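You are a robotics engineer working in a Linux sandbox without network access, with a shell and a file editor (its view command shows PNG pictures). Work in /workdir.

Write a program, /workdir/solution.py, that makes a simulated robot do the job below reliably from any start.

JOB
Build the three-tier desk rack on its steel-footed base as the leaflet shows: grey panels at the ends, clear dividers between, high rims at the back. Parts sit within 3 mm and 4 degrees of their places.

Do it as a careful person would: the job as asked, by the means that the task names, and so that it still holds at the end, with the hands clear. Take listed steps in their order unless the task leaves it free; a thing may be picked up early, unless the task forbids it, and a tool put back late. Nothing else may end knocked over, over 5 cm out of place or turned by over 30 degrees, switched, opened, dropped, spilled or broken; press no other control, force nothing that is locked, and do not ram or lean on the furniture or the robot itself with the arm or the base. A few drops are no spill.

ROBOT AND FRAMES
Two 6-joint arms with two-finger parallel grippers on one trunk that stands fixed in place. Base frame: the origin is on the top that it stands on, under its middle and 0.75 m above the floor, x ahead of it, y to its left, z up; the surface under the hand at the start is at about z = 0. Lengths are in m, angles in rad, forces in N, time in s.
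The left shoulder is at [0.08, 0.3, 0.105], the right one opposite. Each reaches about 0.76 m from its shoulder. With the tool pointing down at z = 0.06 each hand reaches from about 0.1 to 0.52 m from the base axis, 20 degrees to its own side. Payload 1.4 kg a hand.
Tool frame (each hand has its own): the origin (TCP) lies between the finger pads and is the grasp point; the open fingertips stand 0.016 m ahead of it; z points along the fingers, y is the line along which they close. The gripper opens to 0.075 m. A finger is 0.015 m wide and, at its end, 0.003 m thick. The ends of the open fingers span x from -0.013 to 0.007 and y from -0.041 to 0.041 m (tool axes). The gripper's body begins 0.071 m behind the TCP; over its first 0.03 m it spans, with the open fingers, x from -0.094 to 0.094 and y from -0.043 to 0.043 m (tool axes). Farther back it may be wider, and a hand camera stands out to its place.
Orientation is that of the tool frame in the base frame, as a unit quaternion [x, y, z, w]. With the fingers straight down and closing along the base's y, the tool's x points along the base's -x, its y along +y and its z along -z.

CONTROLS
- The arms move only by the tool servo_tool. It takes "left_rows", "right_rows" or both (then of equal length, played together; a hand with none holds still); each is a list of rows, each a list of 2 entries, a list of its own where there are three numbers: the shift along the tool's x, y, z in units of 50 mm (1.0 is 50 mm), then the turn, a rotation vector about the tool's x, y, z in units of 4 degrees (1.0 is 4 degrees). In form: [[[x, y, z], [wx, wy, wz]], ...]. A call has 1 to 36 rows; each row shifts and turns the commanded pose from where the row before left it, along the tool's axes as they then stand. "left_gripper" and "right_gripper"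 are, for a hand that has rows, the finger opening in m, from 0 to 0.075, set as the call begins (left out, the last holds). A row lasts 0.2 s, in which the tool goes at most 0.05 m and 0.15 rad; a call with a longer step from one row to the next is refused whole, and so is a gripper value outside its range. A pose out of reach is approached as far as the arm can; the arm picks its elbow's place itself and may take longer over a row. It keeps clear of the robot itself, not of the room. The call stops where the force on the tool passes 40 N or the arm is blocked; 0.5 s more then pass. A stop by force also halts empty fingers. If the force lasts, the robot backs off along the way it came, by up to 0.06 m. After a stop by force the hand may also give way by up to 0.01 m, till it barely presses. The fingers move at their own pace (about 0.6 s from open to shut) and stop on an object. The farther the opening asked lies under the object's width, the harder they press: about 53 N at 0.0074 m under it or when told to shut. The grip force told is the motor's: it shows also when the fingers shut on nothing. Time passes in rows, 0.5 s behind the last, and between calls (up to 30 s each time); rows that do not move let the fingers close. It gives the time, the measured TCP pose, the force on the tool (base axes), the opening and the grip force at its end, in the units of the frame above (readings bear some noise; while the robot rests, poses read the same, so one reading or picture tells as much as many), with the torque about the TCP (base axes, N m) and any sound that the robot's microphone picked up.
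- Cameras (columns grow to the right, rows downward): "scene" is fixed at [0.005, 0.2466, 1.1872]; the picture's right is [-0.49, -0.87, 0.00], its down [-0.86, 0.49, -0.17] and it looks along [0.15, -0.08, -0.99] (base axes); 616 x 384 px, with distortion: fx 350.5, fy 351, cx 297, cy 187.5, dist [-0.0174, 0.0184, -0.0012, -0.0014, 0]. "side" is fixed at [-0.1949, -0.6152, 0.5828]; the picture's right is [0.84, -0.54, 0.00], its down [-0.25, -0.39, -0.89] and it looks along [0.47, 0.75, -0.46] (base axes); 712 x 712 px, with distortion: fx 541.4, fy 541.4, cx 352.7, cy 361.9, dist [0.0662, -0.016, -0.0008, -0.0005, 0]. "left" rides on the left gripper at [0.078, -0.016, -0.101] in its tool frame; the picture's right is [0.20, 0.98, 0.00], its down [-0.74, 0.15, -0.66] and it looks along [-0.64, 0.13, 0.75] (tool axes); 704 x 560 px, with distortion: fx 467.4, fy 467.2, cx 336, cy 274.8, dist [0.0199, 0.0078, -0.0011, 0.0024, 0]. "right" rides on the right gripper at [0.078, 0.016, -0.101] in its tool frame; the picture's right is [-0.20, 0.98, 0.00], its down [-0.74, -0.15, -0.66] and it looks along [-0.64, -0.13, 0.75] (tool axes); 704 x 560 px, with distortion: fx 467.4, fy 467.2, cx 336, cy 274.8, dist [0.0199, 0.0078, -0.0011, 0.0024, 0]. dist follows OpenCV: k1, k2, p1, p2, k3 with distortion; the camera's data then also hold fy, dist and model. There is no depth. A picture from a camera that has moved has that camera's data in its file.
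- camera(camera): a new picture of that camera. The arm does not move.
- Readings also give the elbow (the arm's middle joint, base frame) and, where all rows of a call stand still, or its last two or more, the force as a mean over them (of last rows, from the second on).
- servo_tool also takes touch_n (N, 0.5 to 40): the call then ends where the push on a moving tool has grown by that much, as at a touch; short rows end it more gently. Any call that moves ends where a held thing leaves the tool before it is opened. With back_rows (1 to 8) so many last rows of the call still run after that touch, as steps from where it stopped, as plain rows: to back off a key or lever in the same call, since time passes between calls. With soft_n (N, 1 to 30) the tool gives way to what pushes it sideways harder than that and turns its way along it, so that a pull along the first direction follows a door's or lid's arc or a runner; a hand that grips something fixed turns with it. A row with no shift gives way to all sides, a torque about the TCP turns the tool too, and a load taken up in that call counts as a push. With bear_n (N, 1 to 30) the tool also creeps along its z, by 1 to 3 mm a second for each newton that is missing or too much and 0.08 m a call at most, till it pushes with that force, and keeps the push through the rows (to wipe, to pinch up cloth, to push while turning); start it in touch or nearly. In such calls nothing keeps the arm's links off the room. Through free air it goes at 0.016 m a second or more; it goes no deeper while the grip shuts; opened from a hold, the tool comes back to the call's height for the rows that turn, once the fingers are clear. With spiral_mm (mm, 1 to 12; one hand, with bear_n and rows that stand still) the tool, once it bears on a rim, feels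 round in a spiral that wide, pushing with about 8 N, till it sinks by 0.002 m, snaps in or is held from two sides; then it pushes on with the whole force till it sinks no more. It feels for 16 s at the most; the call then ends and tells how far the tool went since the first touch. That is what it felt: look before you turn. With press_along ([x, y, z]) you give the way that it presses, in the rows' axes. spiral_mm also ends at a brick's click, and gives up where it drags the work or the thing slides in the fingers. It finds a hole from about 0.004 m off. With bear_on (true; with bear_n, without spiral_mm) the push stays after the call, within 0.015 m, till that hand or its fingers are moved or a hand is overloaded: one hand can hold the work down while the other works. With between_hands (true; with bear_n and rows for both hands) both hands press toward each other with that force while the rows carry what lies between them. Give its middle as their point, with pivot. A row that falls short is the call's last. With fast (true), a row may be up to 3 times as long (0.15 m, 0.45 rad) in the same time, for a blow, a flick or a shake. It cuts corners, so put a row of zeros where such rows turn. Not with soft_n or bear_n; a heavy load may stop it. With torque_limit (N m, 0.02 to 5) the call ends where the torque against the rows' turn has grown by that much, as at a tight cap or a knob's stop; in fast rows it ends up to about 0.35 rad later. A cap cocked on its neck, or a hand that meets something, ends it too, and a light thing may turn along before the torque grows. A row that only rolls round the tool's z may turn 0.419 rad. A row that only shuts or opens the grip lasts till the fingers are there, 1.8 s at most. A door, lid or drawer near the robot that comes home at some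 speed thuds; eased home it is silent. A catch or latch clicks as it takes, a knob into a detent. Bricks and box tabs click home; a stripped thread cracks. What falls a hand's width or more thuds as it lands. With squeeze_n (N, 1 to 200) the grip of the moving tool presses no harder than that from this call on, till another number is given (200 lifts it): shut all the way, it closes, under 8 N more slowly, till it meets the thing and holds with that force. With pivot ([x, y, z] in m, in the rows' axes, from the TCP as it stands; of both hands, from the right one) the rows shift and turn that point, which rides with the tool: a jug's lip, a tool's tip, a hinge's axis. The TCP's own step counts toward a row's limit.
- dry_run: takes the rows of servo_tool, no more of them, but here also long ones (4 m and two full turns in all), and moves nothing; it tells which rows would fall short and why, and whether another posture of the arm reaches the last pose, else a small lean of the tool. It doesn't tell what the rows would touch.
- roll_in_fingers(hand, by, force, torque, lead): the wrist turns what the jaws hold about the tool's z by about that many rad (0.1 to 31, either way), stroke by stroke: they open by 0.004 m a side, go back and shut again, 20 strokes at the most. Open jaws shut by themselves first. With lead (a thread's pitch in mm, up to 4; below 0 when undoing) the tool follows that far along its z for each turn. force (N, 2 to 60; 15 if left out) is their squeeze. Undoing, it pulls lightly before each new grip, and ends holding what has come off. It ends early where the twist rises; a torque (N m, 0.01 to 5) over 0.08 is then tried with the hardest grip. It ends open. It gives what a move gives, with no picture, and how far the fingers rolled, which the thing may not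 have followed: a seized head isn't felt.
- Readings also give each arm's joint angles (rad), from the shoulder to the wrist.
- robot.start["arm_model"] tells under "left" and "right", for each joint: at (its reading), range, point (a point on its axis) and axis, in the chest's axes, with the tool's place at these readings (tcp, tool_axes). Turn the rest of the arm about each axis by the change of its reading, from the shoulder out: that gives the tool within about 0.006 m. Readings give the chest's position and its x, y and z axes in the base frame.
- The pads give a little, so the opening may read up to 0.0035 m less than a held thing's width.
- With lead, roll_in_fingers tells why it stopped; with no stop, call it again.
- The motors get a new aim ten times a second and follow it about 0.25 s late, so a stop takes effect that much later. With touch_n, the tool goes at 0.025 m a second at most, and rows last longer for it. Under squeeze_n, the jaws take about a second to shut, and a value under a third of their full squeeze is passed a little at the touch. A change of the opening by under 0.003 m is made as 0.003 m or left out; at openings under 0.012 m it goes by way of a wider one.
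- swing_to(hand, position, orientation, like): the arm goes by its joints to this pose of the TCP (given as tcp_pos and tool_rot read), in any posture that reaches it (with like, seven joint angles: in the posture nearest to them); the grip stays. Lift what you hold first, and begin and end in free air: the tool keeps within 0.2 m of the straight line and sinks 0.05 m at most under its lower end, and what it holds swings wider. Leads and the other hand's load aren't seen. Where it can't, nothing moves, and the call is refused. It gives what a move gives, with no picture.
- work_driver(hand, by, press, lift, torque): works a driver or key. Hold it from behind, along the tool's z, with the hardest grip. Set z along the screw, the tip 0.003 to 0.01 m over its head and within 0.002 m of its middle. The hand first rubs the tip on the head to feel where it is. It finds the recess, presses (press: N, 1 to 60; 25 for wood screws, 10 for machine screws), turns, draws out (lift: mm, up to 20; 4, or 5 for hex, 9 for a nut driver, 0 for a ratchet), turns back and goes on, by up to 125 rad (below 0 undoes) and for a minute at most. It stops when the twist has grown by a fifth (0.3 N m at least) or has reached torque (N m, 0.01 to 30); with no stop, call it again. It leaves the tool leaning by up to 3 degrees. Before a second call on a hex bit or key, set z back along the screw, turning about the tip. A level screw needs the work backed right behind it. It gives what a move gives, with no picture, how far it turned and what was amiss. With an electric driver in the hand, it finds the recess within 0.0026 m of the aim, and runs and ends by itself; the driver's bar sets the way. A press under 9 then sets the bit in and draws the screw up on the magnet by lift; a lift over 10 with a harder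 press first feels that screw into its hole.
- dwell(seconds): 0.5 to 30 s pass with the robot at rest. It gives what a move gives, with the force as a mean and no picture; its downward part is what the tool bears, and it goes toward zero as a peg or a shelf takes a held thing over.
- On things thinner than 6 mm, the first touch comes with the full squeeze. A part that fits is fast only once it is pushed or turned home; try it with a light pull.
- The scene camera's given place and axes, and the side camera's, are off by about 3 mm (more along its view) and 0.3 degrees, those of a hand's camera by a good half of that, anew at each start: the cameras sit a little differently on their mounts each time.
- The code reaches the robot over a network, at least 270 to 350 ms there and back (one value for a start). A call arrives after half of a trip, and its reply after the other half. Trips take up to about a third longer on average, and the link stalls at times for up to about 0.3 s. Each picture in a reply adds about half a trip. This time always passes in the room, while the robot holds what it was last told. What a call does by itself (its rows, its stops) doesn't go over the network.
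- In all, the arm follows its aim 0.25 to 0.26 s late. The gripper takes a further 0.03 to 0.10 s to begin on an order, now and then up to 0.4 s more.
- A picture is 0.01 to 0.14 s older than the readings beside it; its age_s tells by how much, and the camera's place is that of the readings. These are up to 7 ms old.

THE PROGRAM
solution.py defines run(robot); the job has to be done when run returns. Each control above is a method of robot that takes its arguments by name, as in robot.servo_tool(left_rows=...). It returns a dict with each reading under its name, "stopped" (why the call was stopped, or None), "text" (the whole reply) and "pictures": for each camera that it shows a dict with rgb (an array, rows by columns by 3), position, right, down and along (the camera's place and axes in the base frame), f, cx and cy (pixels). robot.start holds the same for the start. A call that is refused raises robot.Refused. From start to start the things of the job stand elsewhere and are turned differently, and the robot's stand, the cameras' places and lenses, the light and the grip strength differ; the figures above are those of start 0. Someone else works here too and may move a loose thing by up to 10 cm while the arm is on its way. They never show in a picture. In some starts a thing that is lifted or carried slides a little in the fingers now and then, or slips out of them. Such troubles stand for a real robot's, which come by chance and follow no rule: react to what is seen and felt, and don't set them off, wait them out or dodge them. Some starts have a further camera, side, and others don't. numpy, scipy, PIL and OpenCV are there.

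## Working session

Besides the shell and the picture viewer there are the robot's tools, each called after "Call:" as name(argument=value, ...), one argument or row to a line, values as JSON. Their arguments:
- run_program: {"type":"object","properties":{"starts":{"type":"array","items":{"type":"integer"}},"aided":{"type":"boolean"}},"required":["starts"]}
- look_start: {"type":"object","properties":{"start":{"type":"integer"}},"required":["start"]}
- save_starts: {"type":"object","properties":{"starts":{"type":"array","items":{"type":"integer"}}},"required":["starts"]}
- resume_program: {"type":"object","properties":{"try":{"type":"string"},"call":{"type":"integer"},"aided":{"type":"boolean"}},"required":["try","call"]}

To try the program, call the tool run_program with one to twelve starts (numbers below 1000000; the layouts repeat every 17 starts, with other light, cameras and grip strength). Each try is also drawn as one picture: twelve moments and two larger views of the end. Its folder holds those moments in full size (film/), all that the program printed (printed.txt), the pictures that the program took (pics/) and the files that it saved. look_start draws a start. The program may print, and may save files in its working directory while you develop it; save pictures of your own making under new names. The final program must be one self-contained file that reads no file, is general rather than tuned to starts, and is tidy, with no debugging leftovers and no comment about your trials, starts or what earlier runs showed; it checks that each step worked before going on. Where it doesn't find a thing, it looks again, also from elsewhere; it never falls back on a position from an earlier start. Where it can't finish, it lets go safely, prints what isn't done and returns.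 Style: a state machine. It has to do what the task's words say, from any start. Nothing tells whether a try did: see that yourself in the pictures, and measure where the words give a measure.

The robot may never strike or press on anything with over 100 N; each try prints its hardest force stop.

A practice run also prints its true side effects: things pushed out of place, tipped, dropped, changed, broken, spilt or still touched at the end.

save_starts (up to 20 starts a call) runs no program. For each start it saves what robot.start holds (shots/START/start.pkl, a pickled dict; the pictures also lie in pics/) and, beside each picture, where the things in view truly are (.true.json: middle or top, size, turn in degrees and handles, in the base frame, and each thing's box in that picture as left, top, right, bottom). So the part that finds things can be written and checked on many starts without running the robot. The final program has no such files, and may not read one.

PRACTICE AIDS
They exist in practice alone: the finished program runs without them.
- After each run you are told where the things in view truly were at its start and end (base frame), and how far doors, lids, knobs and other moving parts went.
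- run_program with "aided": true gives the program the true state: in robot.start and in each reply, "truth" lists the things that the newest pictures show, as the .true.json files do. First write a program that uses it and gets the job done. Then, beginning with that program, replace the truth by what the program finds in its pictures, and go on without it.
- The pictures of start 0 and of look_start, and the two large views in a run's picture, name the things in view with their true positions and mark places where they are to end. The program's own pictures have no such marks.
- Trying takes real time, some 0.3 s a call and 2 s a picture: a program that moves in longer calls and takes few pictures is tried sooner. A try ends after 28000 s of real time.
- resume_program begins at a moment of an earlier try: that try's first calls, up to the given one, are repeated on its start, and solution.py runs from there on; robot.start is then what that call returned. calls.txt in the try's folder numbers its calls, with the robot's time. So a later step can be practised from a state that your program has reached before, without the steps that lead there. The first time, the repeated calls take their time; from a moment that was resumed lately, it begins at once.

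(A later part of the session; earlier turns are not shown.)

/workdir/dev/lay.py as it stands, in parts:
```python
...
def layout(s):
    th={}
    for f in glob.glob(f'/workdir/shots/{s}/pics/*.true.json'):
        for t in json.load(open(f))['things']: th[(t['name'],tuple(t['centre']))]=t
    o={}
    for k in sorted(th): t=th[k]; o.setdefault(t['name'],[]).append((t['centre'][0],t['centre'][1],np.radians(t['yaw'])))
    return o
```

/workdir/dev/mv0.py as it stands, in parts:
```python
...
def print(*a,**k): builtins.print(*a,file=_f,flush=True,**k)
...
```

View /workdir/view/a.png

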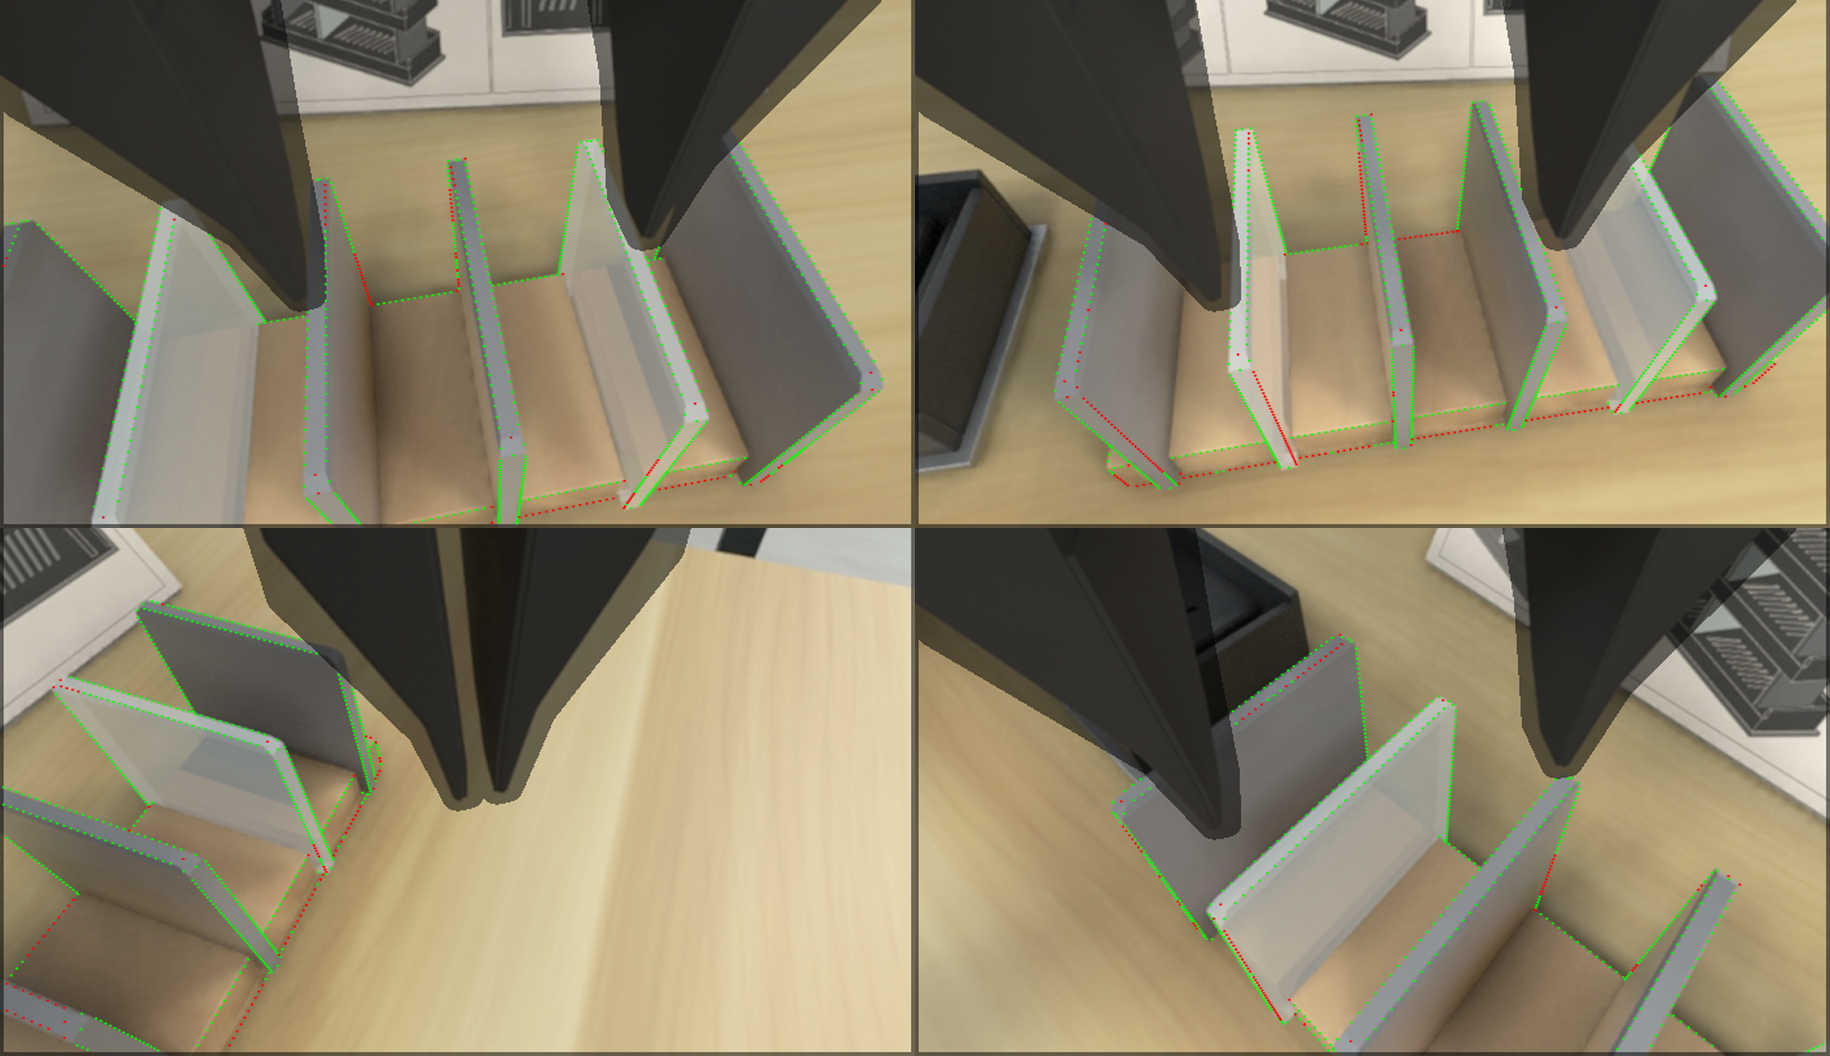

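```bash
cd /workdir; ls; ls dev runs; wc -l dev/*.py; cat dev/base0.py dev/kin0.py dev/mv0.py
```

```text
dev
pics
runs
shots
solution.py
start0
view
dev:
base0.py
e1.py
e2.py
e3.py
enh.py
fake.py
fit4.pkl
kin0.py
lay.py
lib0.py
mont.py
mv0.py
t1.py
t2.py
t3.py
t4.py
t5.py
t6.py
t7.py
t8.py
trk0.py
vis0.py

runs:
002_start3
003_start3
004_start9
005_start14
   27 dev/base0.py
   33 dev/e1.py
   24 dev/e2.py
   34 dev/e3.py
    8 dev/enh.py
    9 dev/fake.py
   32 dev/kin0.py
    8 dev/lay.py
   59 dev/lib0.py
   14 dev/mont.py
   39 dev/mv0.py
   12 dev/t1.py
   22 dev/t2.py
   19 dev/t3.py
   31 dev/t4.py
   28 dev/t5.py
   22 dev/t6.py
   36 dev/t7.py
   24 dev/t8.py
  153 dev/trk0.py
   21 dev/vis0.py
  655 total
import numpy as np, time, pickle, os, sys
from scipy.spatial.transform import Rotation as Rot
np.set_printoptions(precision=4, suppress=True, linewidth=160)

def rv(v): return Rot.from_rotvec(v).as_matrix()
def logr(R): return Rot.from_matrix(R).as_rotvec()
DOWN=np.diag([-1.,1,-1])
def down(yaw=0., pitch=0.):
    """tool down, camera looks toward heading yaw; pitch>0 tilts fingers outward"""
    return rv([0,0,yaw])@rv([0,-pitch,0])@DOWN
def pose(r,h): return np.array(r[h+'_tcp_pos']), Rot.from_quat(r[h+'_tool_rot']).as_matrix()
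def rows_between(p0,R0,p1,R1,step=0.04,ang=0.13,nmin=1):
    w=logr(R0.T@R1)
    n=max(nmin,int(np.ceil(np.linalg.norm(p1-p0)/step)),int(np.ceil(np.linalg.norm(w)/ang)))
    rows=[];R=R0
    for i in range(n):
        rows.append([list(R.T@(p1-p0)/n/0.05),list(w/n/np.radians(4))]); R=R@rv(w/n)
    return [[[float(x) for x in a],[float(x) for x in b]] for a,b in rows]
LOG=[]
def keep(tag,r):
    LOG.append((tag,r))
    return r
def dump():
    pickle.dump(LOG,open('log.pkl','wb'))
def show(tag,r,h):
    p,R=pose(r,h)
    print(tag,'t',r['time_s'],'p',p,'rot',np.degrees(logr(R@DOWN.T)),'F',r[h+'_contact_force'],'w',r[h+'_width'],'q',r[h+'_joint angles'],'stop',r['stopped'],list(r.get('pictures',{})))
L1,L2,L3,L4,OFFX,FORE=0.264,0.2522,0.0743,0.1659,0.0441,1.8107
SGN={'left':np.array([-1,1,1,1,1,1.]),'right':np.array([1,1,1,1,-1,-1.])}
AX={'left':np.array([0.06,0.3,0.105]),'right':np.array([0.06,-0.3,0.105])}
QLO=np.array([-2.58,-1.536,0.035,-1.536,-1.536,-2.059]);QHI=np.array([2.58,2.059,3.054,1.536,1.536,2.059])
def canon(h,q7):
    q=np.array([q7[0],q7[1],q7[3],q7[4],q7[5]-np.pi/2,q7[6]]); return q*SGN[h]
def uncanon(h,a):
    q=np.array(a)*SGN[h]; return [q[0],q[1],0.,q[2],q[3],q[4]+np.pi/2,q[5]]
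def Rx(a): c,s=np.cos(a),np.sin(a); return np.array([[1,0,0],[0,c,-s],[0,s,c]])
def Ry(a): c,s=np.cos(a),np.sin(a); return np.array([[c,0,s],[0,1,0],[-s,0,c]])
def Rz(a): c,s=np.cos(a),np.sin(a); return np.array([[c,-s,0],[s,c,0],[0,0,1]])
def fk(h,a,full=False):
    Z=Rz(a[0]); S=AX[h]+Z@[0.02,0,0]
    E=S+Z@[L1*np.sin(a[1]),0,L1*np.cos(a[1])]
    f=FORE-a[1]-a[2]; J=E+Z@[L2*np.cos(f),0,L2*np.sin(f)]
    R4=Z@Ry(a[1]+a[2]+a[3]-np.pi); W=J+R4@[0,0,-L3]
    R=R4@Rx(a[4])@Rz(a[5])@DOWN
    p=W+R@[OFFX,0,L4]
    return (p,R,S,E,J,W,R4) if full else (p,R)
def ik(h,p,R):
    W=p-R@[OFFX,0,L4]; d=W-AX[h]; a1=np.arctan2(d[1],d[0])
    M=Rz(-a1)@R@DOWN
    a5=np.arcsin(np.clip(-M[1,2],-1,1)); th=np.arctan2(M[0,2],M[2,2]); a6=np.arctan2(M[1,0],M[1,1])
    r=np.hypot(d[0],d[1])-0.02+L3*np.sin(th); z=d[2]+L3*np.cos(th)
    D=np.hypot(r,z); c=(L1**2+D*D-L2**2)/(2*L1*D)
    if abs(c)>1: return None
    q2=np.arctan2(r,z)-np.arccos(c)
    f=np.arctan2(z-L1*np.cos(q2),r-L1*np.sin(q2)); q3=FORE-f-q2
    return np.array([a1,q2,q3,th+np.pi-q2-q3,a5,a6])
def margin(a):
    return -1 if a is None else min((a-QLO).min(),(QHI-a).min())
CAM={'left':np.array([0.078,-0.016,-0.101]),'right':np.array([0.078,0.016,-0.101])}
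import builtins
_f=open('log.txt','w') if os.path.basename(os.getcwd()) not in('dev','workdir') else sys.stdout
def print(*a,**k): builtins.print(*a,file=_f,flush=True,**k)
class Bot:
    def __init__(s,robot): s.robot=robot; s.r=robot.start; keep('start',s.r); s.cmd={h:pose(s.r,h) for h in ('left','right')}
    def call(s,tag,h,fn='servo_tool',**k):
        s.r=getattr(s.robot,fn)(**k); s.r['cmd']=dict(s.cmd); keep(tag,s.r); show(tag,s.r,h); p,R=pose(s.r,h); print('      err',(p-s.cmd[h][0])*1000,np.degrees(logr(R@s.cmd[h][1].T)),'grip',s.r[h+'_grasp_force'])
        for l in s.r['text'].split('\n'):
            if not any(l.startswith(x) for x in ('time_s','left_','right_','chest','left joints','right joints')): print('    |',l)
        return s.r
    def q(s,h): return canon(h,s.r[h+'_joint angles'])
    def path(s,h,poses,tag,**k):
        p0,R0=s.cmd[h]; rows=[]; s.cmd[h]=poses[-1]
        for p,R in poses:
            rows+=rows_between(p0,R0,p,R,0.045,0.14); p0,R0=p,R
        for i in range(0,len(rows),36): s.call(tag,h,**{h+'_rows':rows[i:i+36]},**k)
    def joint(s,h,a,tag,**k):
        a0=ik(h,*s.cmd[h]); n=int(np.ceil(max(np.abs(a-a0).max()/0.1,np.linalg.norm(fk(h,a)[0]-fk(h,a0)[0])/0.035,1)))
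        s.path(h,[fk(h,a0+(a-a0)*(i+1)/n) for i in range(n)],tag,**k)
    def go(s,h,p,R,tag,**k):
        a=ik(h,np.array(p),R); assert margin(a)>0,(tag,a); s.joint(h,a,tag,**k)
    def rel(s,h,d,w=(0,0,0),tag='rel',n=1,**k):
        p0,R0=s.cmd[h]; s.cmd[h]=(p0+np.array(d),rv(w)@R0); s.call(tag,h,**{h+'_rows':rows_between(p0,R0,p0+np.array(d),rv(w)@R0,nmin=n)},**k)
    def cam(s,c,tag=''):
        x=s.robot.camera(camera=c); keep('cam '+tag,x); return x['pictures'][c]
BODY=np.array([[0,0.04,0.016],[0,-0.04,0.016],[0.094,0.043,-0.071],[0.094,-0.043,-0.071],[-0.094,0.043,-0.071],[-0.094,-0.043,-0.071],[0.1,0,-0.12]])
CAMR={'left':np.array([[0.203,0.979,0],[-0.738,0.153,-0.657],[-0.644,0.133,0.753]]).T,'right':np.array([[-0.203,0.979,0],[-0.738,-0.153,-0.657],[-0.644,-0.133,0.753]]).T}
def views(h,T,n,dist,rng,zmin=0.075,ok=lambda P:True,vrange=(90,200)):
    out=[]
    while len(out)<n*30:
        R=rv([0,0,rng.uniform(-3.14,3.14)])@rv([rng.uniform(-.5,.5),rng.uniform(-0.7,0.6),0])@DOWN
        d=CAMR[h]@np.array([rng.uniform(-.1,.1),(rng.uniform(*vrange)-275)/467,1]); d/=np.linalg.norm(d)
        c=T-R@d*rng.uniform(*dist); p=c-R@CAM[h]; a=ik(h,p,R)
        P=p+BODY@R.T
        if margin(a)>0.08 and P[:,2].min()>zmin and a[1]>-0.5 and ok(P): out.append((a,c))
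    sel=[out[0]]
    while len(sel)<n: sel.append(max(out,key=lambda o:min(np.linalg.norm(o[1]-x[1]) for x in sel)))
    sel.sort(key=lambda o:o[0][5]+o[0][0])
    return [o[0] for o in sel]
```

```bash
cd /workdir; cat dev/vis0.py dev/trk0.py dev/lay.py dev/e3.py
```

```text
from lib0 import *
import cv2
def Tm(R,p):
    T=np.eye(4);T[:3,:3]=R;T[:3,3]=p;return T
def inv(T): return Tm(T[:3,:3].T,-T[:3,:3].T@T[:3,3])
def ex(v): return Tm(rv(v[3:]),v[:3])
def ap(T,P): return np.asarray(P)@T[:3,:3].T+T[:3,3]
class Cam:
    def __init__(s,c):
        s.rgb=c['rgb'];s.fx=c['f'];s.fy=c.get('fy',c['f']);s.cx=c['cx'];s.cy=c['cy'];s.d=np.array(c.get('dist',np.zeros(5)),float)
        R=np.array([c['right'],c['down'],c['along']]).T;U,_,V=np.linalg.svd(R);s.T=Tm(U@V,c['position'])
    def proj(s,P):
        z=np.maximum(P[...,2],1e-4);x=P[...,0]/z;y=P[...,1]/z;r=np.minimum(x*x+y*y,4);k1,k2,p1,p2,k3=s.d
        return np.stack([s.fx*(x*k+2*p1*x*y+p2*(r+2*x*x))+s.cx,s.fy*(y*k+p1*(r+2*y*y)+2*p2*x*y)+s.cy],-1)
    def rays(s,uv):
        K=np.array([[s.fx,0,s.cx],[0,s.fy,s.cy],[0,0,1]]);n=cv2.undistortPoints(np.array(uv,float).reshape(-1,1,2),K,s.d)[:,0]
        return np.c_[n,np.ones(len(n))]
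def loadcam(f):
    import json
    c=json.load(open(f[:-4]+'.json'));c['rgb']=cv2.imread(f)[:,:,::-1].copy();return Cam(c)
from vis0 import *
X,Y,Z=np.eye(3)
P0=dict(L=150,W=51.8,H=49.4,tb=5.7,te=4.4,tf=5.85,hf=27.5,he=43,ye=45.9,zf=27.8,v0=-99.7,v1=-11.46,pitch=12.82,vw=4.5,vy=24.8,sk=6,vc=-3.07,s0=-124.3,s1=-36.16,s2=124.3,sw=8.9,lift=8,fL=155,fW=57,fz=4)
def tray(p,foot=False):
    g={k:v/1000 for k,v in p.items()}
    L,W,H,tb,te,tf,hf,he,ye,zf=[g[k] for k in 'L W H tb te tf hf he ye zf'.split()]
    E=[]
    def e(a,b,n1,n2,dark=None): E.append((np.array(a,float),np.array(b,float),n1,n2,np.zeros(3) if dark is None else dark))
    yb=W-tb
    e((-L,W,H),(L,W,H),Y,Z);e((-L,yb,H),(L,yb,H),-Y,Z);e((-L,W,0),(L,W,0),Y,-Z)
    e((-L,-W,hf),(L,-W,hf),-Y,Z);e((-L,-W,0),(L,-W,0),-Y,-Z)
    B=[[(-L,yb,0),(L,W,H)],[(-L,-W,0),(L,yb,zf)]]
    for s in (-1,1):
        x=s*L;xi=s*(L-te)
        e((x,yb,H),(x,W,H),s*X,Z);e((x,W,0),(x,W,H),s*X,Y);e((x,yb,he),(x,yb,H),s*X,-Y)
        e((x,-ye,he),(x,yb,he),s*X,Z);e((xi,-ye,he),(xi,yb,he),-s*X,Z);e((x,-ye,he),(xi,-ye,he),-Y,Z)
        e((x,-ye,hf),(x,-ye,he),s*X,-Y);e((xi,-ye,hf),(xi,-ye,he),-s*X,-Y);e((x,-W,0),(x,W,0),s*X,-Z)
        e((x,-W,0),(x,-W,hf),s*X,-Y);e((x,-W,hf),(x,-ye,hf),s*X,Z)
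        B.append([(min(x,xi),-ye,0),(max(x,xi),yb,he)])
    for k in ('s0','s1','s2'):
        for s in (-1,1): x=g[k]+s*g['sw']/2; e((x,-W+tf,zf),(x,yb,zf),Z,Z,-s*X)
        e((g[k]-g['sw']/2,-W+tf,zf),(g[k]+g['sw']/2,-W+tf,zf),Z,Z,Y)
    for xc in [g['v0']+i*g['pitch'] for i in range(4)]+[g['v1']+i*g['pitch'] for i in range(9)]:
        for s in (-1,1):
            e((xc+s*g['vw']/2-g['sk'],g['vc']-g['vy'],zf),(xc+s*g['vw']/2+g['sk'],g['vc']+g['vy'],zf),Z,Z)
            e((xc-g['vw']/2+s*g['sk'],g['vc']+s*g['vy'],zf),(xc+g['vw']/2+s*g['sk'],g['vc']+s*g['vy'],zf),Z,Z)
    B=np.array(B,float)
    if foot:
        up=Z*g['lift'];E=[(a+up,b+up,*r) for a,b,*r in E];B=B+up;fL,fW=g['fL'],g['fW']
        for z,n in ((g['lift'],Z),(g['fz'],-Z)):
            for s in (-1,1): e((-fL,s*fW,z),(fL,s*fW,z),s*Y,n);e((s*fL,-fW,z),(s*fL,fW,z),s*X,n)
        B=np.r_[B,[[(-fL,-fW,g['fz']),(fL,fW,g['lift'])]]]
    return E,B
class Shape:
    def __init__(s,E,B,counts=None,sp=0.0025):
        s.B=B;s.n=counts if counts is not None else [max(1,int(np.linalg.norm(e[1]-e[0])/sp)-1) for e in E]
        s.id=np.repeat(np.arange(len(E)),s.n);t=np.concatenate([(np.arange(n)+1)/(n+1) for n in s.n])[:,None]
        a,b,s.n1,s.n2,s.dark=[np.array([e[k] for e in E])[s.id] for k in range(5)]
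        s.P=a+(b-a)*t;s.D=(b-a)/(np.array(s.n)[s.id,None]+1)
def hits(o,P,B,lo,hi,shrink=2e-4):
    d=P-o;d=np.where(abs(d)<1e-9,1e-9,d)[:,None]
    t0=(B[:,0]+shrink-o)/d;t1=(B[:,1]-shrink-o)/d
    a=np.minimum(t0,t1).max(2);b=np.maximum(t0,t1).min(2)
    return ((a<b)&(a<hi)&(b>lo)).any(1)
def hull_pts(w):
    out=[]
    for s in (1,-1):
        for piece in ([(.006,0,.016),(-.007,0,.016),(.006,.003,.016),(.006,0,-.009),(.005,.009,-.008),(-.025,0,-.009)],
                      [(.006,0,-.009),(.005,.009,-.008),(-.025,0,-.009),(.006,0,-.07),(.005,.027,-.044),(.005,.027,-.07),(-.055,0,-.05),(-.055,.026,-.06),(-.094,0,-.066),(-.094,.026,-.07)]):
            out.append((np.array(piece)+[0,w/2,0])*[1,s,1])
    out.append(np.array([(x,y+w/2,z) for x in (.006,-.02) for y in (-.035,.026) for z in (-.063,-.08)]))
    out.append(np.array([(x,y,z) for x in (.006,-.094) for y in (-.045,.045) for z in (-.07,-.11)]))
    return out
def gmask(c,h,w,grow=10):
    m=np.zeros(c.rgb.shape[:2],np.uint8)
    for P in hull_pts(w): cv2.fillConvexPoly(m,cv2.convexHull(np.int32(c.proj((P*[1,1 if h=='left' else -1,1]-CAM[h])@CAMR[h]))),1)
    return cv2.dilate(m,cv2.getStructuringElement(cv2.MORPH_ELLIPSE,(2*grow+1,)*2))
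CAMR={'left':np.array([[0.2025,0.9793,0],[-0.738,0.1526,-0.6573],[-0.6437,0.133,0.7536]]).T,'right':np.array([[-0.2025,0.9793,0],[-0.738,-0.1526,-0.6573],[-0.6437,-0.133,0.7536]]).T}
def prep(c,mask=None):
    c.lg=cv2.GaussianBlur(np.log(cv2.GaussianBlur(c.rgb.astype(np.float32),(0,0),0.7)+15),(0,0),0.5)
    c.mask=np.zeros(c.rgb.shape[:2],np.uint8) if mask is None else mask
    c.mask[:3]=c.mask[-3:]=1;c.mask[:,:3]=c.mask[:,-3:]=1
def visible(c,sh,T,occ=(),black=True):
    o=inv(T)[:3,3];Pc=ap(T,sh.P);uv=c.proj(Pc);h,w=c.mask.shape
    v=o-sh.P;f1=(v*sh.n1).sum(1)>0;f2=(v*sh.n2).sum(1)>0
    ok=(Pc[:,2]>0.02)&(f1|f2)&(c.mask[np.clip(uv[:,1],0,h-1).astype(int),np.clip(uv[:,0],0,w-1).astype(int)]==0)
    i=np.flatnonzero(ok);i=i[~hits(o,sh.P[i],sh.B,0,0.999)]
    for B,To in occ: Ti=inv(To);i=i[~hits(Ti[:3,3],ap(Ti,Pc[i]),B,0,0.999,-0.001)]
    t=c.proj(ap(T,sh.P[i]+sh.D[i]*.1))-uv[i];ln=np.linalg.norm(t,axis=1)+1e-9;t/=ln[:,None];n=np.c_[-t[:,1],t[:,0]]
    dark=sh.dark[i].copy()
    if black:
        sil=(f1^f2)[i]&~hits(o,sh.P[i],sh.B,1.001,9);dark[sil]=-(sh.n1+sh.n2)[i][sil]
    pol=-np.sign(((c.proj(ap(T,sh.P[i]+dark*1e-4))-uv[i])*n).sum(1))
    return i,uv[i],t,n,np.minimum(ln*10/4,1.5),pol
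G0=0.035
def search(c,uv,t,n,pol,sig):
    r=int(2.5*sig+2);d=np.arange(-r,r+1.)
    Q=(uv[:,None,None]+n[:,None,None]*d[None,:,None,None]+t[:,None,None]*np.array([-2.,0,2])[None,None,:,None]).astype(np.float32).reshape(len(uv),-1,2)
    I=cv2.remap(c.lg,Q[...,0],Q[...,1],cv2.INTER_LINEAR,borderMode=cv2.BORDER_REPLICATE).reshape(len(uv),len(d),3,3).mean(2)
    g=(I[:,2:]-I[:,:-2])/2;m=np.sqrt((g*g).mean(2));sg=np.sign(g.sum(2))[:,1:-1]
    a,b,e=m[:,:-2],m[:,1:-1],m[:,2:]
    off=d[2:-2]+np.clip(.5*(a-e)/np.minimum(a-2*b+e,-1e-9),-.5,.5)
    s=np.where((b>=a)&(b>e),b*b/(b*b+G0*G0),0)*np.where(sg*pol[:,None]<0,.15,1)
    l=s*s*np.exp(-.5*(off/sig)**2);k=l.argmax(1);j=np.arange(len(uv))
    return off[j,k],l[j,k]/(l.sum(1)+.1),(s*np.exp(-.5*(off/1.2)**2)).max(1)
def jac(c,T,P,n):
    Pc=ap(T,P);z=Pc[:,2];a=np.c_[n[:,0]*c.fx/z,n[:,1]*c.fy/z,-(n[:,0]*c.fx*Pc[:,0]+n[:,1]*c.fy*Pc[:,1])/z**2]@T[:3,:3]
    return np.c_[a,np.cross(P,a)]
def lg(T): return np.r_[T[:3,3],logr(T[:3,:3])]
def refine(c,sh,T,T0,Wp,sigs=(4,3,2,1.5,1,1),occ=(),black=True):
    for sig in sigs:
        i,uv,t,n,ln,pol=visible(c,sh,T,occ,black)
        if len(i)<10: return T,0,Wp
        off,w,q=search(c,uv,t,n,pol,sig);J=jac(c,T,sh.P[i],n);w=w*ln/(1+sig)**2
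        A=J.T@(J*w[:,None]);T=T@ex(np.linalg.solve(A+Wp,J.T@(w*off)-Wp@lg(inv(T0)@T)))
    return T,(q*ln).sum()/ln.sum(),A
def coarse(c,sh,T0,C,R=60,nh=24,top=6,occ=(),black=True):
    if not hasattr(c,'maps'):
        g=cv2.GaussianBlur(c.lg.mean(2),(0,0),1);gx=cv2.Sobel(g,-1,1,0)/8;gy=cv2.Sobel(g,-1,0,1)/8;m=np.hypot(gx,gy)+1e-9;S=[]
        for k in range(16):
            cs=np.maximum((gx*np.cos(k*np.pi/8)+gy*np.sin(k*np.pi/8))/m,0);s=m*m/(m*m+G0*G0)*cs**8*(c.mask==0)
            S.append(cv2.GaussianBlur(cv2.dilate(s.astype(np.float32),np.ones((3,3))),(0,0),1.5))
        S=np.array(S);S=np.r_[S,np.maximum(S[:8],S[8:])*.8];S=np.where(c.mask>0,.2,S)
        c.maps=np.pad(S[:,::2,::2],((0,0),(70,70),(70,70)),constant_values=.2).astype(np.float32)
    rng=np.random.default_rng(0);cand=[];r=R//2
    for k in range(nh):
        T=T0@ex(rng.multivariate_normal(np.zeros(6),C)*(k>0))
        i,uv,t,n,ln,pol=visible(c,sh,T,occ,black)
        if len(i)<10: continue
        ctr=ap(T,sh.P[i].mean(0));T=Tm(aim(ctr,ap(T0,sh.P[i].mean(0))),np.zeros(3))@T
        i,uv,t,n,ln,pol=visible(c,sh,T,occ,black)
        b=np.round(np.arctan2(n[:,1],n[:,0])/(np.pi/8)).astype(int);b=np.where(pol==0,16+b%8,(b+8*(pol<0))%16)
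        acc=np.zeros((2*r+1,)*2,np.float32);p=np.round(uv/2).astype(int)+70
        for j in range(0,len(i),2): acc+=ln[j]*c.maps[b[j],p[j,1]-r:p[j,1]+r+1,p[j,0]-r:p[j,0]+r+1]
        y,x=np.unravel_index(acc.argmax(),acc.shape);m=uv.mean(0);d=c.rays([m,m+2*np.array([x-r,y-r])])
        cand.append((acc.max()/ln[::2].sum(),Tm(aim(d[0],d[1]),np.zeros(3))@T))
    cand.sort(key=lambda x:-x[0]);return [T for _,T in cand[:top]]
def aim(a,b):
    a=a/np.linalg.norm(a);b=b/np.linalg.norm(b);return rv(np.cross(a,b))
def adj(T):
    A=np.zeros((6,6));R=T[:3,:3];p=T[:3,3];A[:3,:3]=A[3:,3:]=R;A[:3,3:]=np.cross(p,R.T).T;return A
def find(c,sh,T0,C,R=60,occ=(),black=True,nh=24):
    Wp=np.linalg.inv(C)
    return max((refine(c,sh,T,T0,Wp,occ=occ,black=black) for T in coarse(c,sh,T0,C,R,nh,occ=occ,black=black)),key=lambda x:x[1],default=(T0,0,Wp))
def overlay(c,items,sc=1,hi=110):
    im=(np.clip(c.rgb[:,:,::-1]/hi,0,1)**.7*255).astype(np.uint8);im[c.mask>0]//=2;im=cv2.resize(im,None,fx=sc,fy=sc,interpolation=cv2.INTER_CUBIC)
    for sh,T,occ in items:
        i,uv,t,n,ln,pol=visible(c,sh,T,occ,False)
        if not len(i): continue
        q=search(c,uv,t,n,pol,1)[2]
        for u,k in zip(uv,q): cv2.circle(im,tuple(np.int32(((u+.5)*sc-.5)*16)),10,(0,255,0) if k>.4 else (0,0,255),-1,cv2.LINE_AA,4)
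    return im
Q0=dict(t=3,w=45.5,h=49,tt=2.2,wt=43,c=3,bw=40,bh=26,bl=132,zc=55)
def panel(p,o=np.zeros(3)):
    g={k:v/1000 for k,v in p.items()};t,w,h,tt,wt,c=[g[k] for k in 't w h tt wt c'.split()];E=[]
    def e(a,b,n1,n2): E.append((o+a,o+b,n1,n2,np.zeros(3)))
    for s in (-1,1):
        for u in (-1,1):
            e((s*t,u*w,c-h),(s*t,u*w,h-c),s*X,u*Y)
            e((s*tt,-wt,u*h),(s*tt,wt,u*h),s*X+.25*u*Z,u*Z)
            e((-tt,s*wt,u*h),(tt,s*wt,u*h),s*Y+u*Z,u*Z)
            e((-t,s*w,u*(h-c)),(t,s*w,u*(h-c)),s*Y+u*Z,s*Y)
            for v in (-1,1): e((s*t,v*w,u*(h-c)),(s*tt,v*wt,u*h),s*X+.25*u*Z,v*Y+u*Z)
    return E,np.array([[o-(t,w,h-c),o+(t,w,h-c)],[o-(tt,wt,h),o+(tt,wt,h)]])
def holder(p,present=range(6)):
    g={k:v/1000 for k,v in p.items()};E=[];bl,bw,bh=g['bl'],g['bw'],g['bh'];B=[[(-bl,-bw,0),(bl,bw,bh)]]
    def e(a,b,n1,n2): E.append((np.array(a,float),np.array(b,float),n1,n2,np.zeros(3)))
    for i in present: e_,b=panel(p,np.array([(i-2.5)*.044,0,g['zc']]));E+=e_;B+=list(b)
    for s in (-1,1):
        e((-bl,s*bw,bh),(bl,s*bw,bh),s*Y,Z);e((s*bl,-bw,bh),(s*bl,bw,bh),s*X,Z)
        e((-bl,s*bw,0),(bl,s*bw,0),s*Y,-Z);e((s*bl,-bw,0),(s*bl,bw,0),s*X,-Z)
        for u in (-1,1): e((s*bl,u*bw,0),(s*bl,u*bw,bh),s*X,u*Y)
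    return E,np.array(B,float)
import json,glob,numpy as np
def layout(s):
    th={}
    for f in glob.glob(f'/workdir/shots/{s}/pics/*.true.json'):
        for t in json.load(open(f))['things']: th[(t['name'],tuple(t['centre']))]=t
    o={}
    for k in sorted(th): t=th[k]; o.setdefault(t['name'],[]).append((t['centre'][0],t['centre'][1],np.radians(t['yaw'])))
    return o
def frame(z,x):
    z=np.array(z,float);z/=np.linalg.norm(z);x=np.array(x,float);x-=z*(x@z);x/=np.linalg.norm(x);return np.c_[x,np.cross(z,x),z]
def run(robot):
    b=Bot(robot); L,R='left','right'
    b.go(L,[0.36,0.42,0.15],down(0.3),'table')
    for w in (0.075,0.04,0.02,0.006,0.0):
        b.rel(L,[0,0,0],tag='w',n=4,left_gripper=w); b.cam(L,f'w{w}')
    b.go(R,[0.17,-0.53,0.17],down(-1.1),'up')
    for w in (0.075,0.04,0.02,0.006):
        b.rel(R,[0,0,0],tag='w',n=4,right_gripper=w); b.cam(R,f'w{w}')
    b.rel(R,[0,0,0],tag='w',n=3,right_gripper=0.075)
    for p,y in (([0.29,-0.5,0.15],0),([0.25,-0.45,0.16],0),([0.29,-0.45,0.15],-1.2),([0.29,-0.43,0.15],0.9)):
        b.go(R,p,down(y),'pan'); b.cam(R,'pan')
    b.go(R,[0.3,-0.3,0.2],down(1.2,0.4),'pre')
    b.go(R,[0.3,-0.08,0.22],down(1.57,1.15),'look')
    b.go(L,[0.3,0.3,0.15],down(0),'l',left_gripper=0.02)
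    b.go(L,[0.32,0.12,0.13],down(0),'l'); b.cam(R,'grip side')
    b.go(L,[0.32,0.10,0.13],down(-1.57),'l'); b.cam(R,'grip back')
    b.go(L,[0.32,0.10,0.13],down(-1.57),'l',left_gripper=0.075); b.cam(R,'grip back')
    b.go(L,[0.32,0.12,0.13],down(1.2),'l',left_gripper=0.02); b.cam(R,'grip front')
    b.go(R,[0.3,-0.16,0.22],down(1.57,1.15),'look')
    y=np.radians(-88); c=np.array([0.188,0.098,0])+Rz(y)@[0,0.0495,0]
    b.go(L,c+[0,0,0.10],down(y),'over',left_gripper=0.035); b.cam(L,'over')
    b.rel(L,[0,0,-0.052],tag='down',n=5); b.cam(L,'down')
    b.rel(L,[0,0,0],tag='shut',n=5,left_gripper=0.); b.cam(L,'shut')
    b.rel(L,[0,0,0.1],tag='lift',n=6); b.cam(L,'lift'); b.cam(R,'lift'); b.cam('scene'); b.cam('side')
    b.call('dwell',L,'dwell',seconds=1)
    b.go(L,[0.3,0.17,0.17],down(y),'mid')
    b.go(L,[0.33,0.14,0.2],frame([0,-1,-0.6],[-1,0,0]),'show'); b.cam(L,'show'); b.cam(R,'under')
    b.go(R,[0.25,-0.07,0.17],down(1.57,1.2),'look'); b.cam(R,'under')
    b.go(R,[0.40,-0.05,0.17],down(1.4,1.2),'look'); b.cam(R,'under')
    b.go(R,[0.43,-0.03,0.17],down(1.9,1.2),'look'); b.cam(R,'under')
    b.go(R,[0.24,-0.03,0.17],down(1.0,1.2),'look'); b.cam(R,'under')
    dump()
```

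View /workdir/start0/pics/000_side.png

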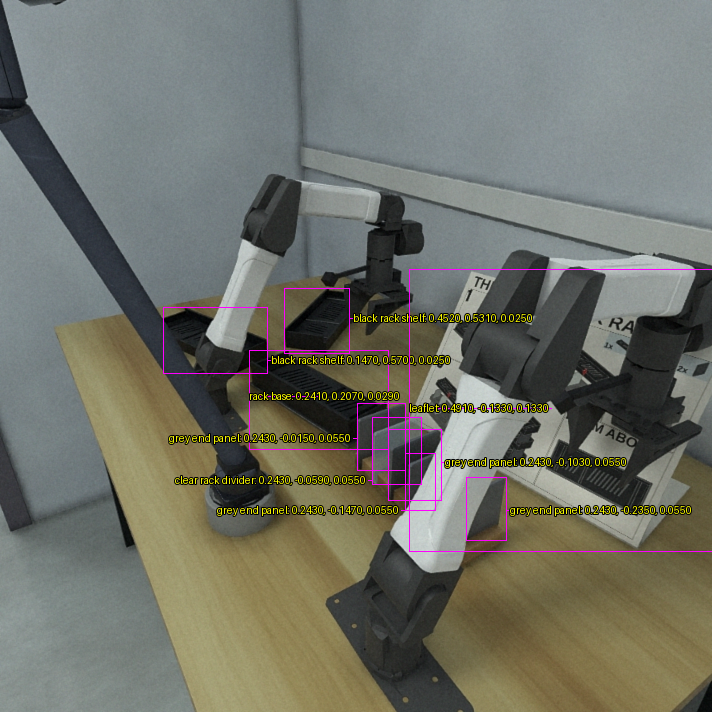

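View /workdir/start0/pics/000_scene.png

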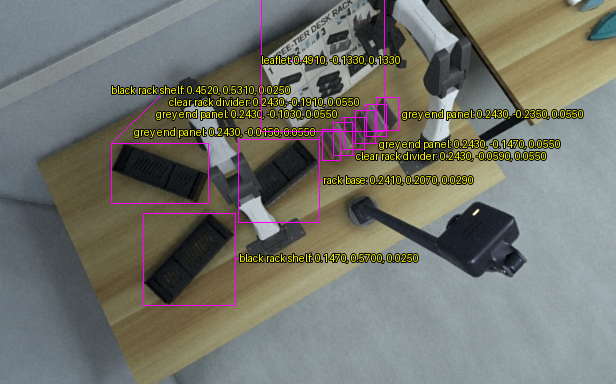

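```bash
cd /workdir/dev; python -c "
from lay import *
for s in range(17):
    o=layout(s); f=lambda t:'(%.3f,%.3f,%4.0f)'%(t[0],t[1],np.degrees(t[2]))
    g=o.get('grey end panel',[]); 
    print(s,'base',f(o['rack base'][0]),'shelves',*[f(t) for t in o['black rack shelf']],'holder x %.3f y %.3f..%.3f'%(g[0][0],min(t[1] for t in g),max(t[1] for t in g)),'leaf',f(o['leaflet'][0]))
"; cat t7.py; cat ../shots/0/pics/000_scene.true.json | head -60; cat ../runs/005_start14/printed.txt | tail -30
```

```text
0 base (0.241,0.207, 101) shelves (0.147,0.570, -71) (0.452,0.531,  40) holder x 0.243 y -0.235..-0.015 leaf (0.491,-0.133, -80)
1 base (0.213,0.114, -79) shelves (0.156,0.528, -83) (0.467,0.403, -91) holder x 0.243 y -0.335..-0.115 leaf (0.530,-0.068,-101)
2 base (0.233,0.358, -84) shelves (0.184,0.707, -76) (0.544,0.551,-142) holder x 0.293 y -0.085..0.135 leaf (0.627,0.130, -90)
3 base (0.295,0.242, 136) shelves (0.152,0.574, -45) (0.429,0.627,-104) holder x 0.293 y -0.185..0.035 leaf (0.584,-0.049, -94)
4 base (0.243,0.134, -70) shelves (0.162,0.561, 132) (0.475,0.388,  88) holder x 0.243 y -0.335..-0.115 leaf (0.517,-0.102, -94)
5 base (0.250,0.034,  82) shelves (0.185,0.385, -91) (0.482,0.365,  87) holder x 0.293 y -0.385..-0.165 leaf (0.539,-0.212, -85)
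6 base (0.268,0.206, -92) shelves (0.128,0.581, -99) (0.459,0.601, -66) holder x 0.243 y -0.235..-0.015 leaf (0.485,-0.008, -97)
7 base (0.262,0.348,  73) shelves (0.132,0.702,-103) (0.426,0.724,-167) holder x 0.293 y -0.085..0.135 leaf (0.570,0.053,-102)
8 base (0.225,0.201,  82) shelves (0.162,0.569,  79) (0.416,0.496, 163) holder x 0.243 y -0.285..-0.065 leaf (0.515,-0.176, -79)
9 base (0.269,-0.122, -91) shelves (0.230,0.251,  94) (0.524,0.223,  49) holder x 0.293 y -0.585..-0.365 leaf (0.516,-0.359, -70)
10 base (0.219,-0.094,-177) shelves (0.229,0.175,  96) (0.515,0.083,  90) holder x 0.293 y -0.585..-0.365 leaf (0.505,-0.498,-100)
11 base (0.283,0.210,-147) shelves (0.147,0.530, -29) (0.426,0.547,-102) holder x 0.293 y -0.185..0.035 leaf (0.580,-0.060, -94)
12 base (0.240,0.037,  57) shelves (0.211,0.426, -95) (0.525,0.437, 126) holder x 0.293 y -0.385..-0.165 leaf (0.618,-0.143, -87)
13 base (0.202,0.160,  83) shelves (0.102,0.491, 157) (0.383,0.248, -83) holder x 0.243 y -0.335..-0.115 leaf (0.522,-0.196, -93)
14 base (0.331,-0.135, -92) shelves (0.188,0.098, -88) (0.399,0.223, -83) holder x 0.293 y -0.585..-0.365 leaf (0.562,-0.493, -97)
15 base (0.288,0.197,-104) shelves (0.176,0.587, 110) (0.483,0.583, 129) holder x 0.293 y -0.235..-0.015 leaf (0.520,0.033, -90)
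16 base (0.346,0.317, -93) shelves (0.135,0.607,-101) (0.382,0.699, -37) holder x 0.293 y -0.085..0.135 leaf (0.558,0.124, -82)
from trk0 import *
from lay import layout
def zmax(h,xy,R,z0):
    best=0
    for z in np.arange(z0,0.40,0.005):
        a=ik(h,np.r_[xy,z],R)
        if margin(a)>0.03 and a[1]>-0.6: best=z
        else: break
    return best
print('end grips: min tilt giving 0.29 / max z')
for s in range(17):
    o=layout(s);bx,by,byaw=o['rack base'][0];out=[]
    for h in ('left','right'):
        for end in (-1,1):
            c=[]
            for flip in (-1,1):
              for phi in range(-28,57,7):
                p=np.array([bx,by,0])+Rz(byaw)@[end*.148,0,0]
                c.append((zmax(h,p[:2],down(byaw+np.pi/2*flip,np.radians(phi)),0.245),phi,flip))
            z,phi,fl=max(c);m=min([x[1] for x in c if x[0]>=0.29],default=99)
            out.append(f"{h[0]}{end:+d}: {z:.3f}@{phi:3d} min {m}")
    print(s,f'({bx},{by},{np.degrees(byaw):.0f})',' | '.join(out))
print('upper panels: tilt ranges that reach tcp z .18...235 ; holder tilt ranges')
def rng(l): return f"{min(l)}..{max(l)}" if l else '-'
for s in range(17):
    o=layout(s);bx,by,byaw=o['rack base'][0];out=[]
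    for h in ('left','right'):
        for x in (-.124,-.036,.124):
            p=np.array([bx,by,0])+Rz(byaw)@[x,0,0]
            c=[phi for flip in (-1,1) for phi in range(-30,71,5) if zmax(h,(p+Rz(byaw+np.pi/2*flip)@[-.02,0,0])[:2],down(byaw+np.pi/2*flip,np.radians(phi)),0.18)>=0.235]
            out.append(rng(c))
        hs=[]
        for x,y,_ in sorted(o['grey end panel']+o['clear rack divider'],key=lambda t:-t[1]):
            hs.append(rng([phi for phi in range(-30,71,5) if zmax(h,[x-.02,y],down(0,np.radians(phi)),0.07)>=0.13]))
        out.append('['+' '.join(hs)+']')
    print(s,'L',*out[:4],' R',*out[4:])
{"time_s": 0.0, "things": [{"name": "rack base", "centre": [0.241, 0.207, 0.029], "size": [0.31, 0.114, 0.058], "yaw": 101.0, "tilt": 0, "foot_top_z": [0.0, 0.058], "box": [238, 139, 319, 222]}, {"name": "grey end panel", "centre": [0.243, -0.015, 0.055], "size": [0.006, 0.091, 0.098], "yaw": -90.0, "tilt": 0, "foot_top_z": [0.006, 0.104], "box": [322, 129, 340, 160]}, {"name": "clear rack divider", "centre": [0.243, -0.059, 0.055], "size": [0.006, 0.091, 0.098], "yaw": -90.0, "tilt": 0, "foot_top_z": [0.006, 0.104], "box": [333, 122, 352, 155]}, {"name": "grey end panel", "centre": [0.243, -0.103, 0.055], "size": [0.006, 0.091, 0.098], "yaw": -90.0, "tilt": 0, "foot_top_z": [0.006, 0.104], "box": [344, 117, 364, 149]}, {"name": "black rack shelf", "centre": [0.147, 0.57, 0.025], "size": [0.3, 0.104, 0.05], "yaw": -71.0, "tilt": 0, "foot_top_z": [0.0, 0.05], "box": [143, 213, 235, 305]}, {"name": "grey end panel", "centre": [0.243, -0.147, 0.055], "size": [0.006, 0.091, 0.098], "yaw": -90.0, "tilt": 0, "foot_top_z": [0.006, 0.104], "box": [355, 110, 375, 143]}, {"name": "clear rack divider", "centre": [0.243, -0.191, 0.055], "size": [0.006, 0.091, 0.098], "yaw":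 -90.0, "tilt": 0, "foot_top_z": [0.006, 0.104], "box": [366, 104, 386, 136]}, {"name": "grey end panel", "centre": [0.243, -0.235, 0.055], "size": [0.006, 0.091, 0.098], "yaw": -90.0, "tilt": 0, "foot_top_z": [0.006, 0.104], "box": [376, 97, 398, 130]}, {"name": "black rack shelf", "centre": [0.452, 0.531, 0.025], "size": [0.3, 0.104, 0.05], "yaw": 40.0, "tilt": 0, "foot_top_z": [0.0, 0.05], "box": [111, 143, 208, 203]}, {"name": "leaflet", "centre": [0.491, -0.133, 0.133], "size": [0.42, 0.193, 0.265], "yaw": -80.0, "tilt": 0, "foot_top_z": [0.0, 0.265], "box": [261, -15, 384, 131]}]}
```

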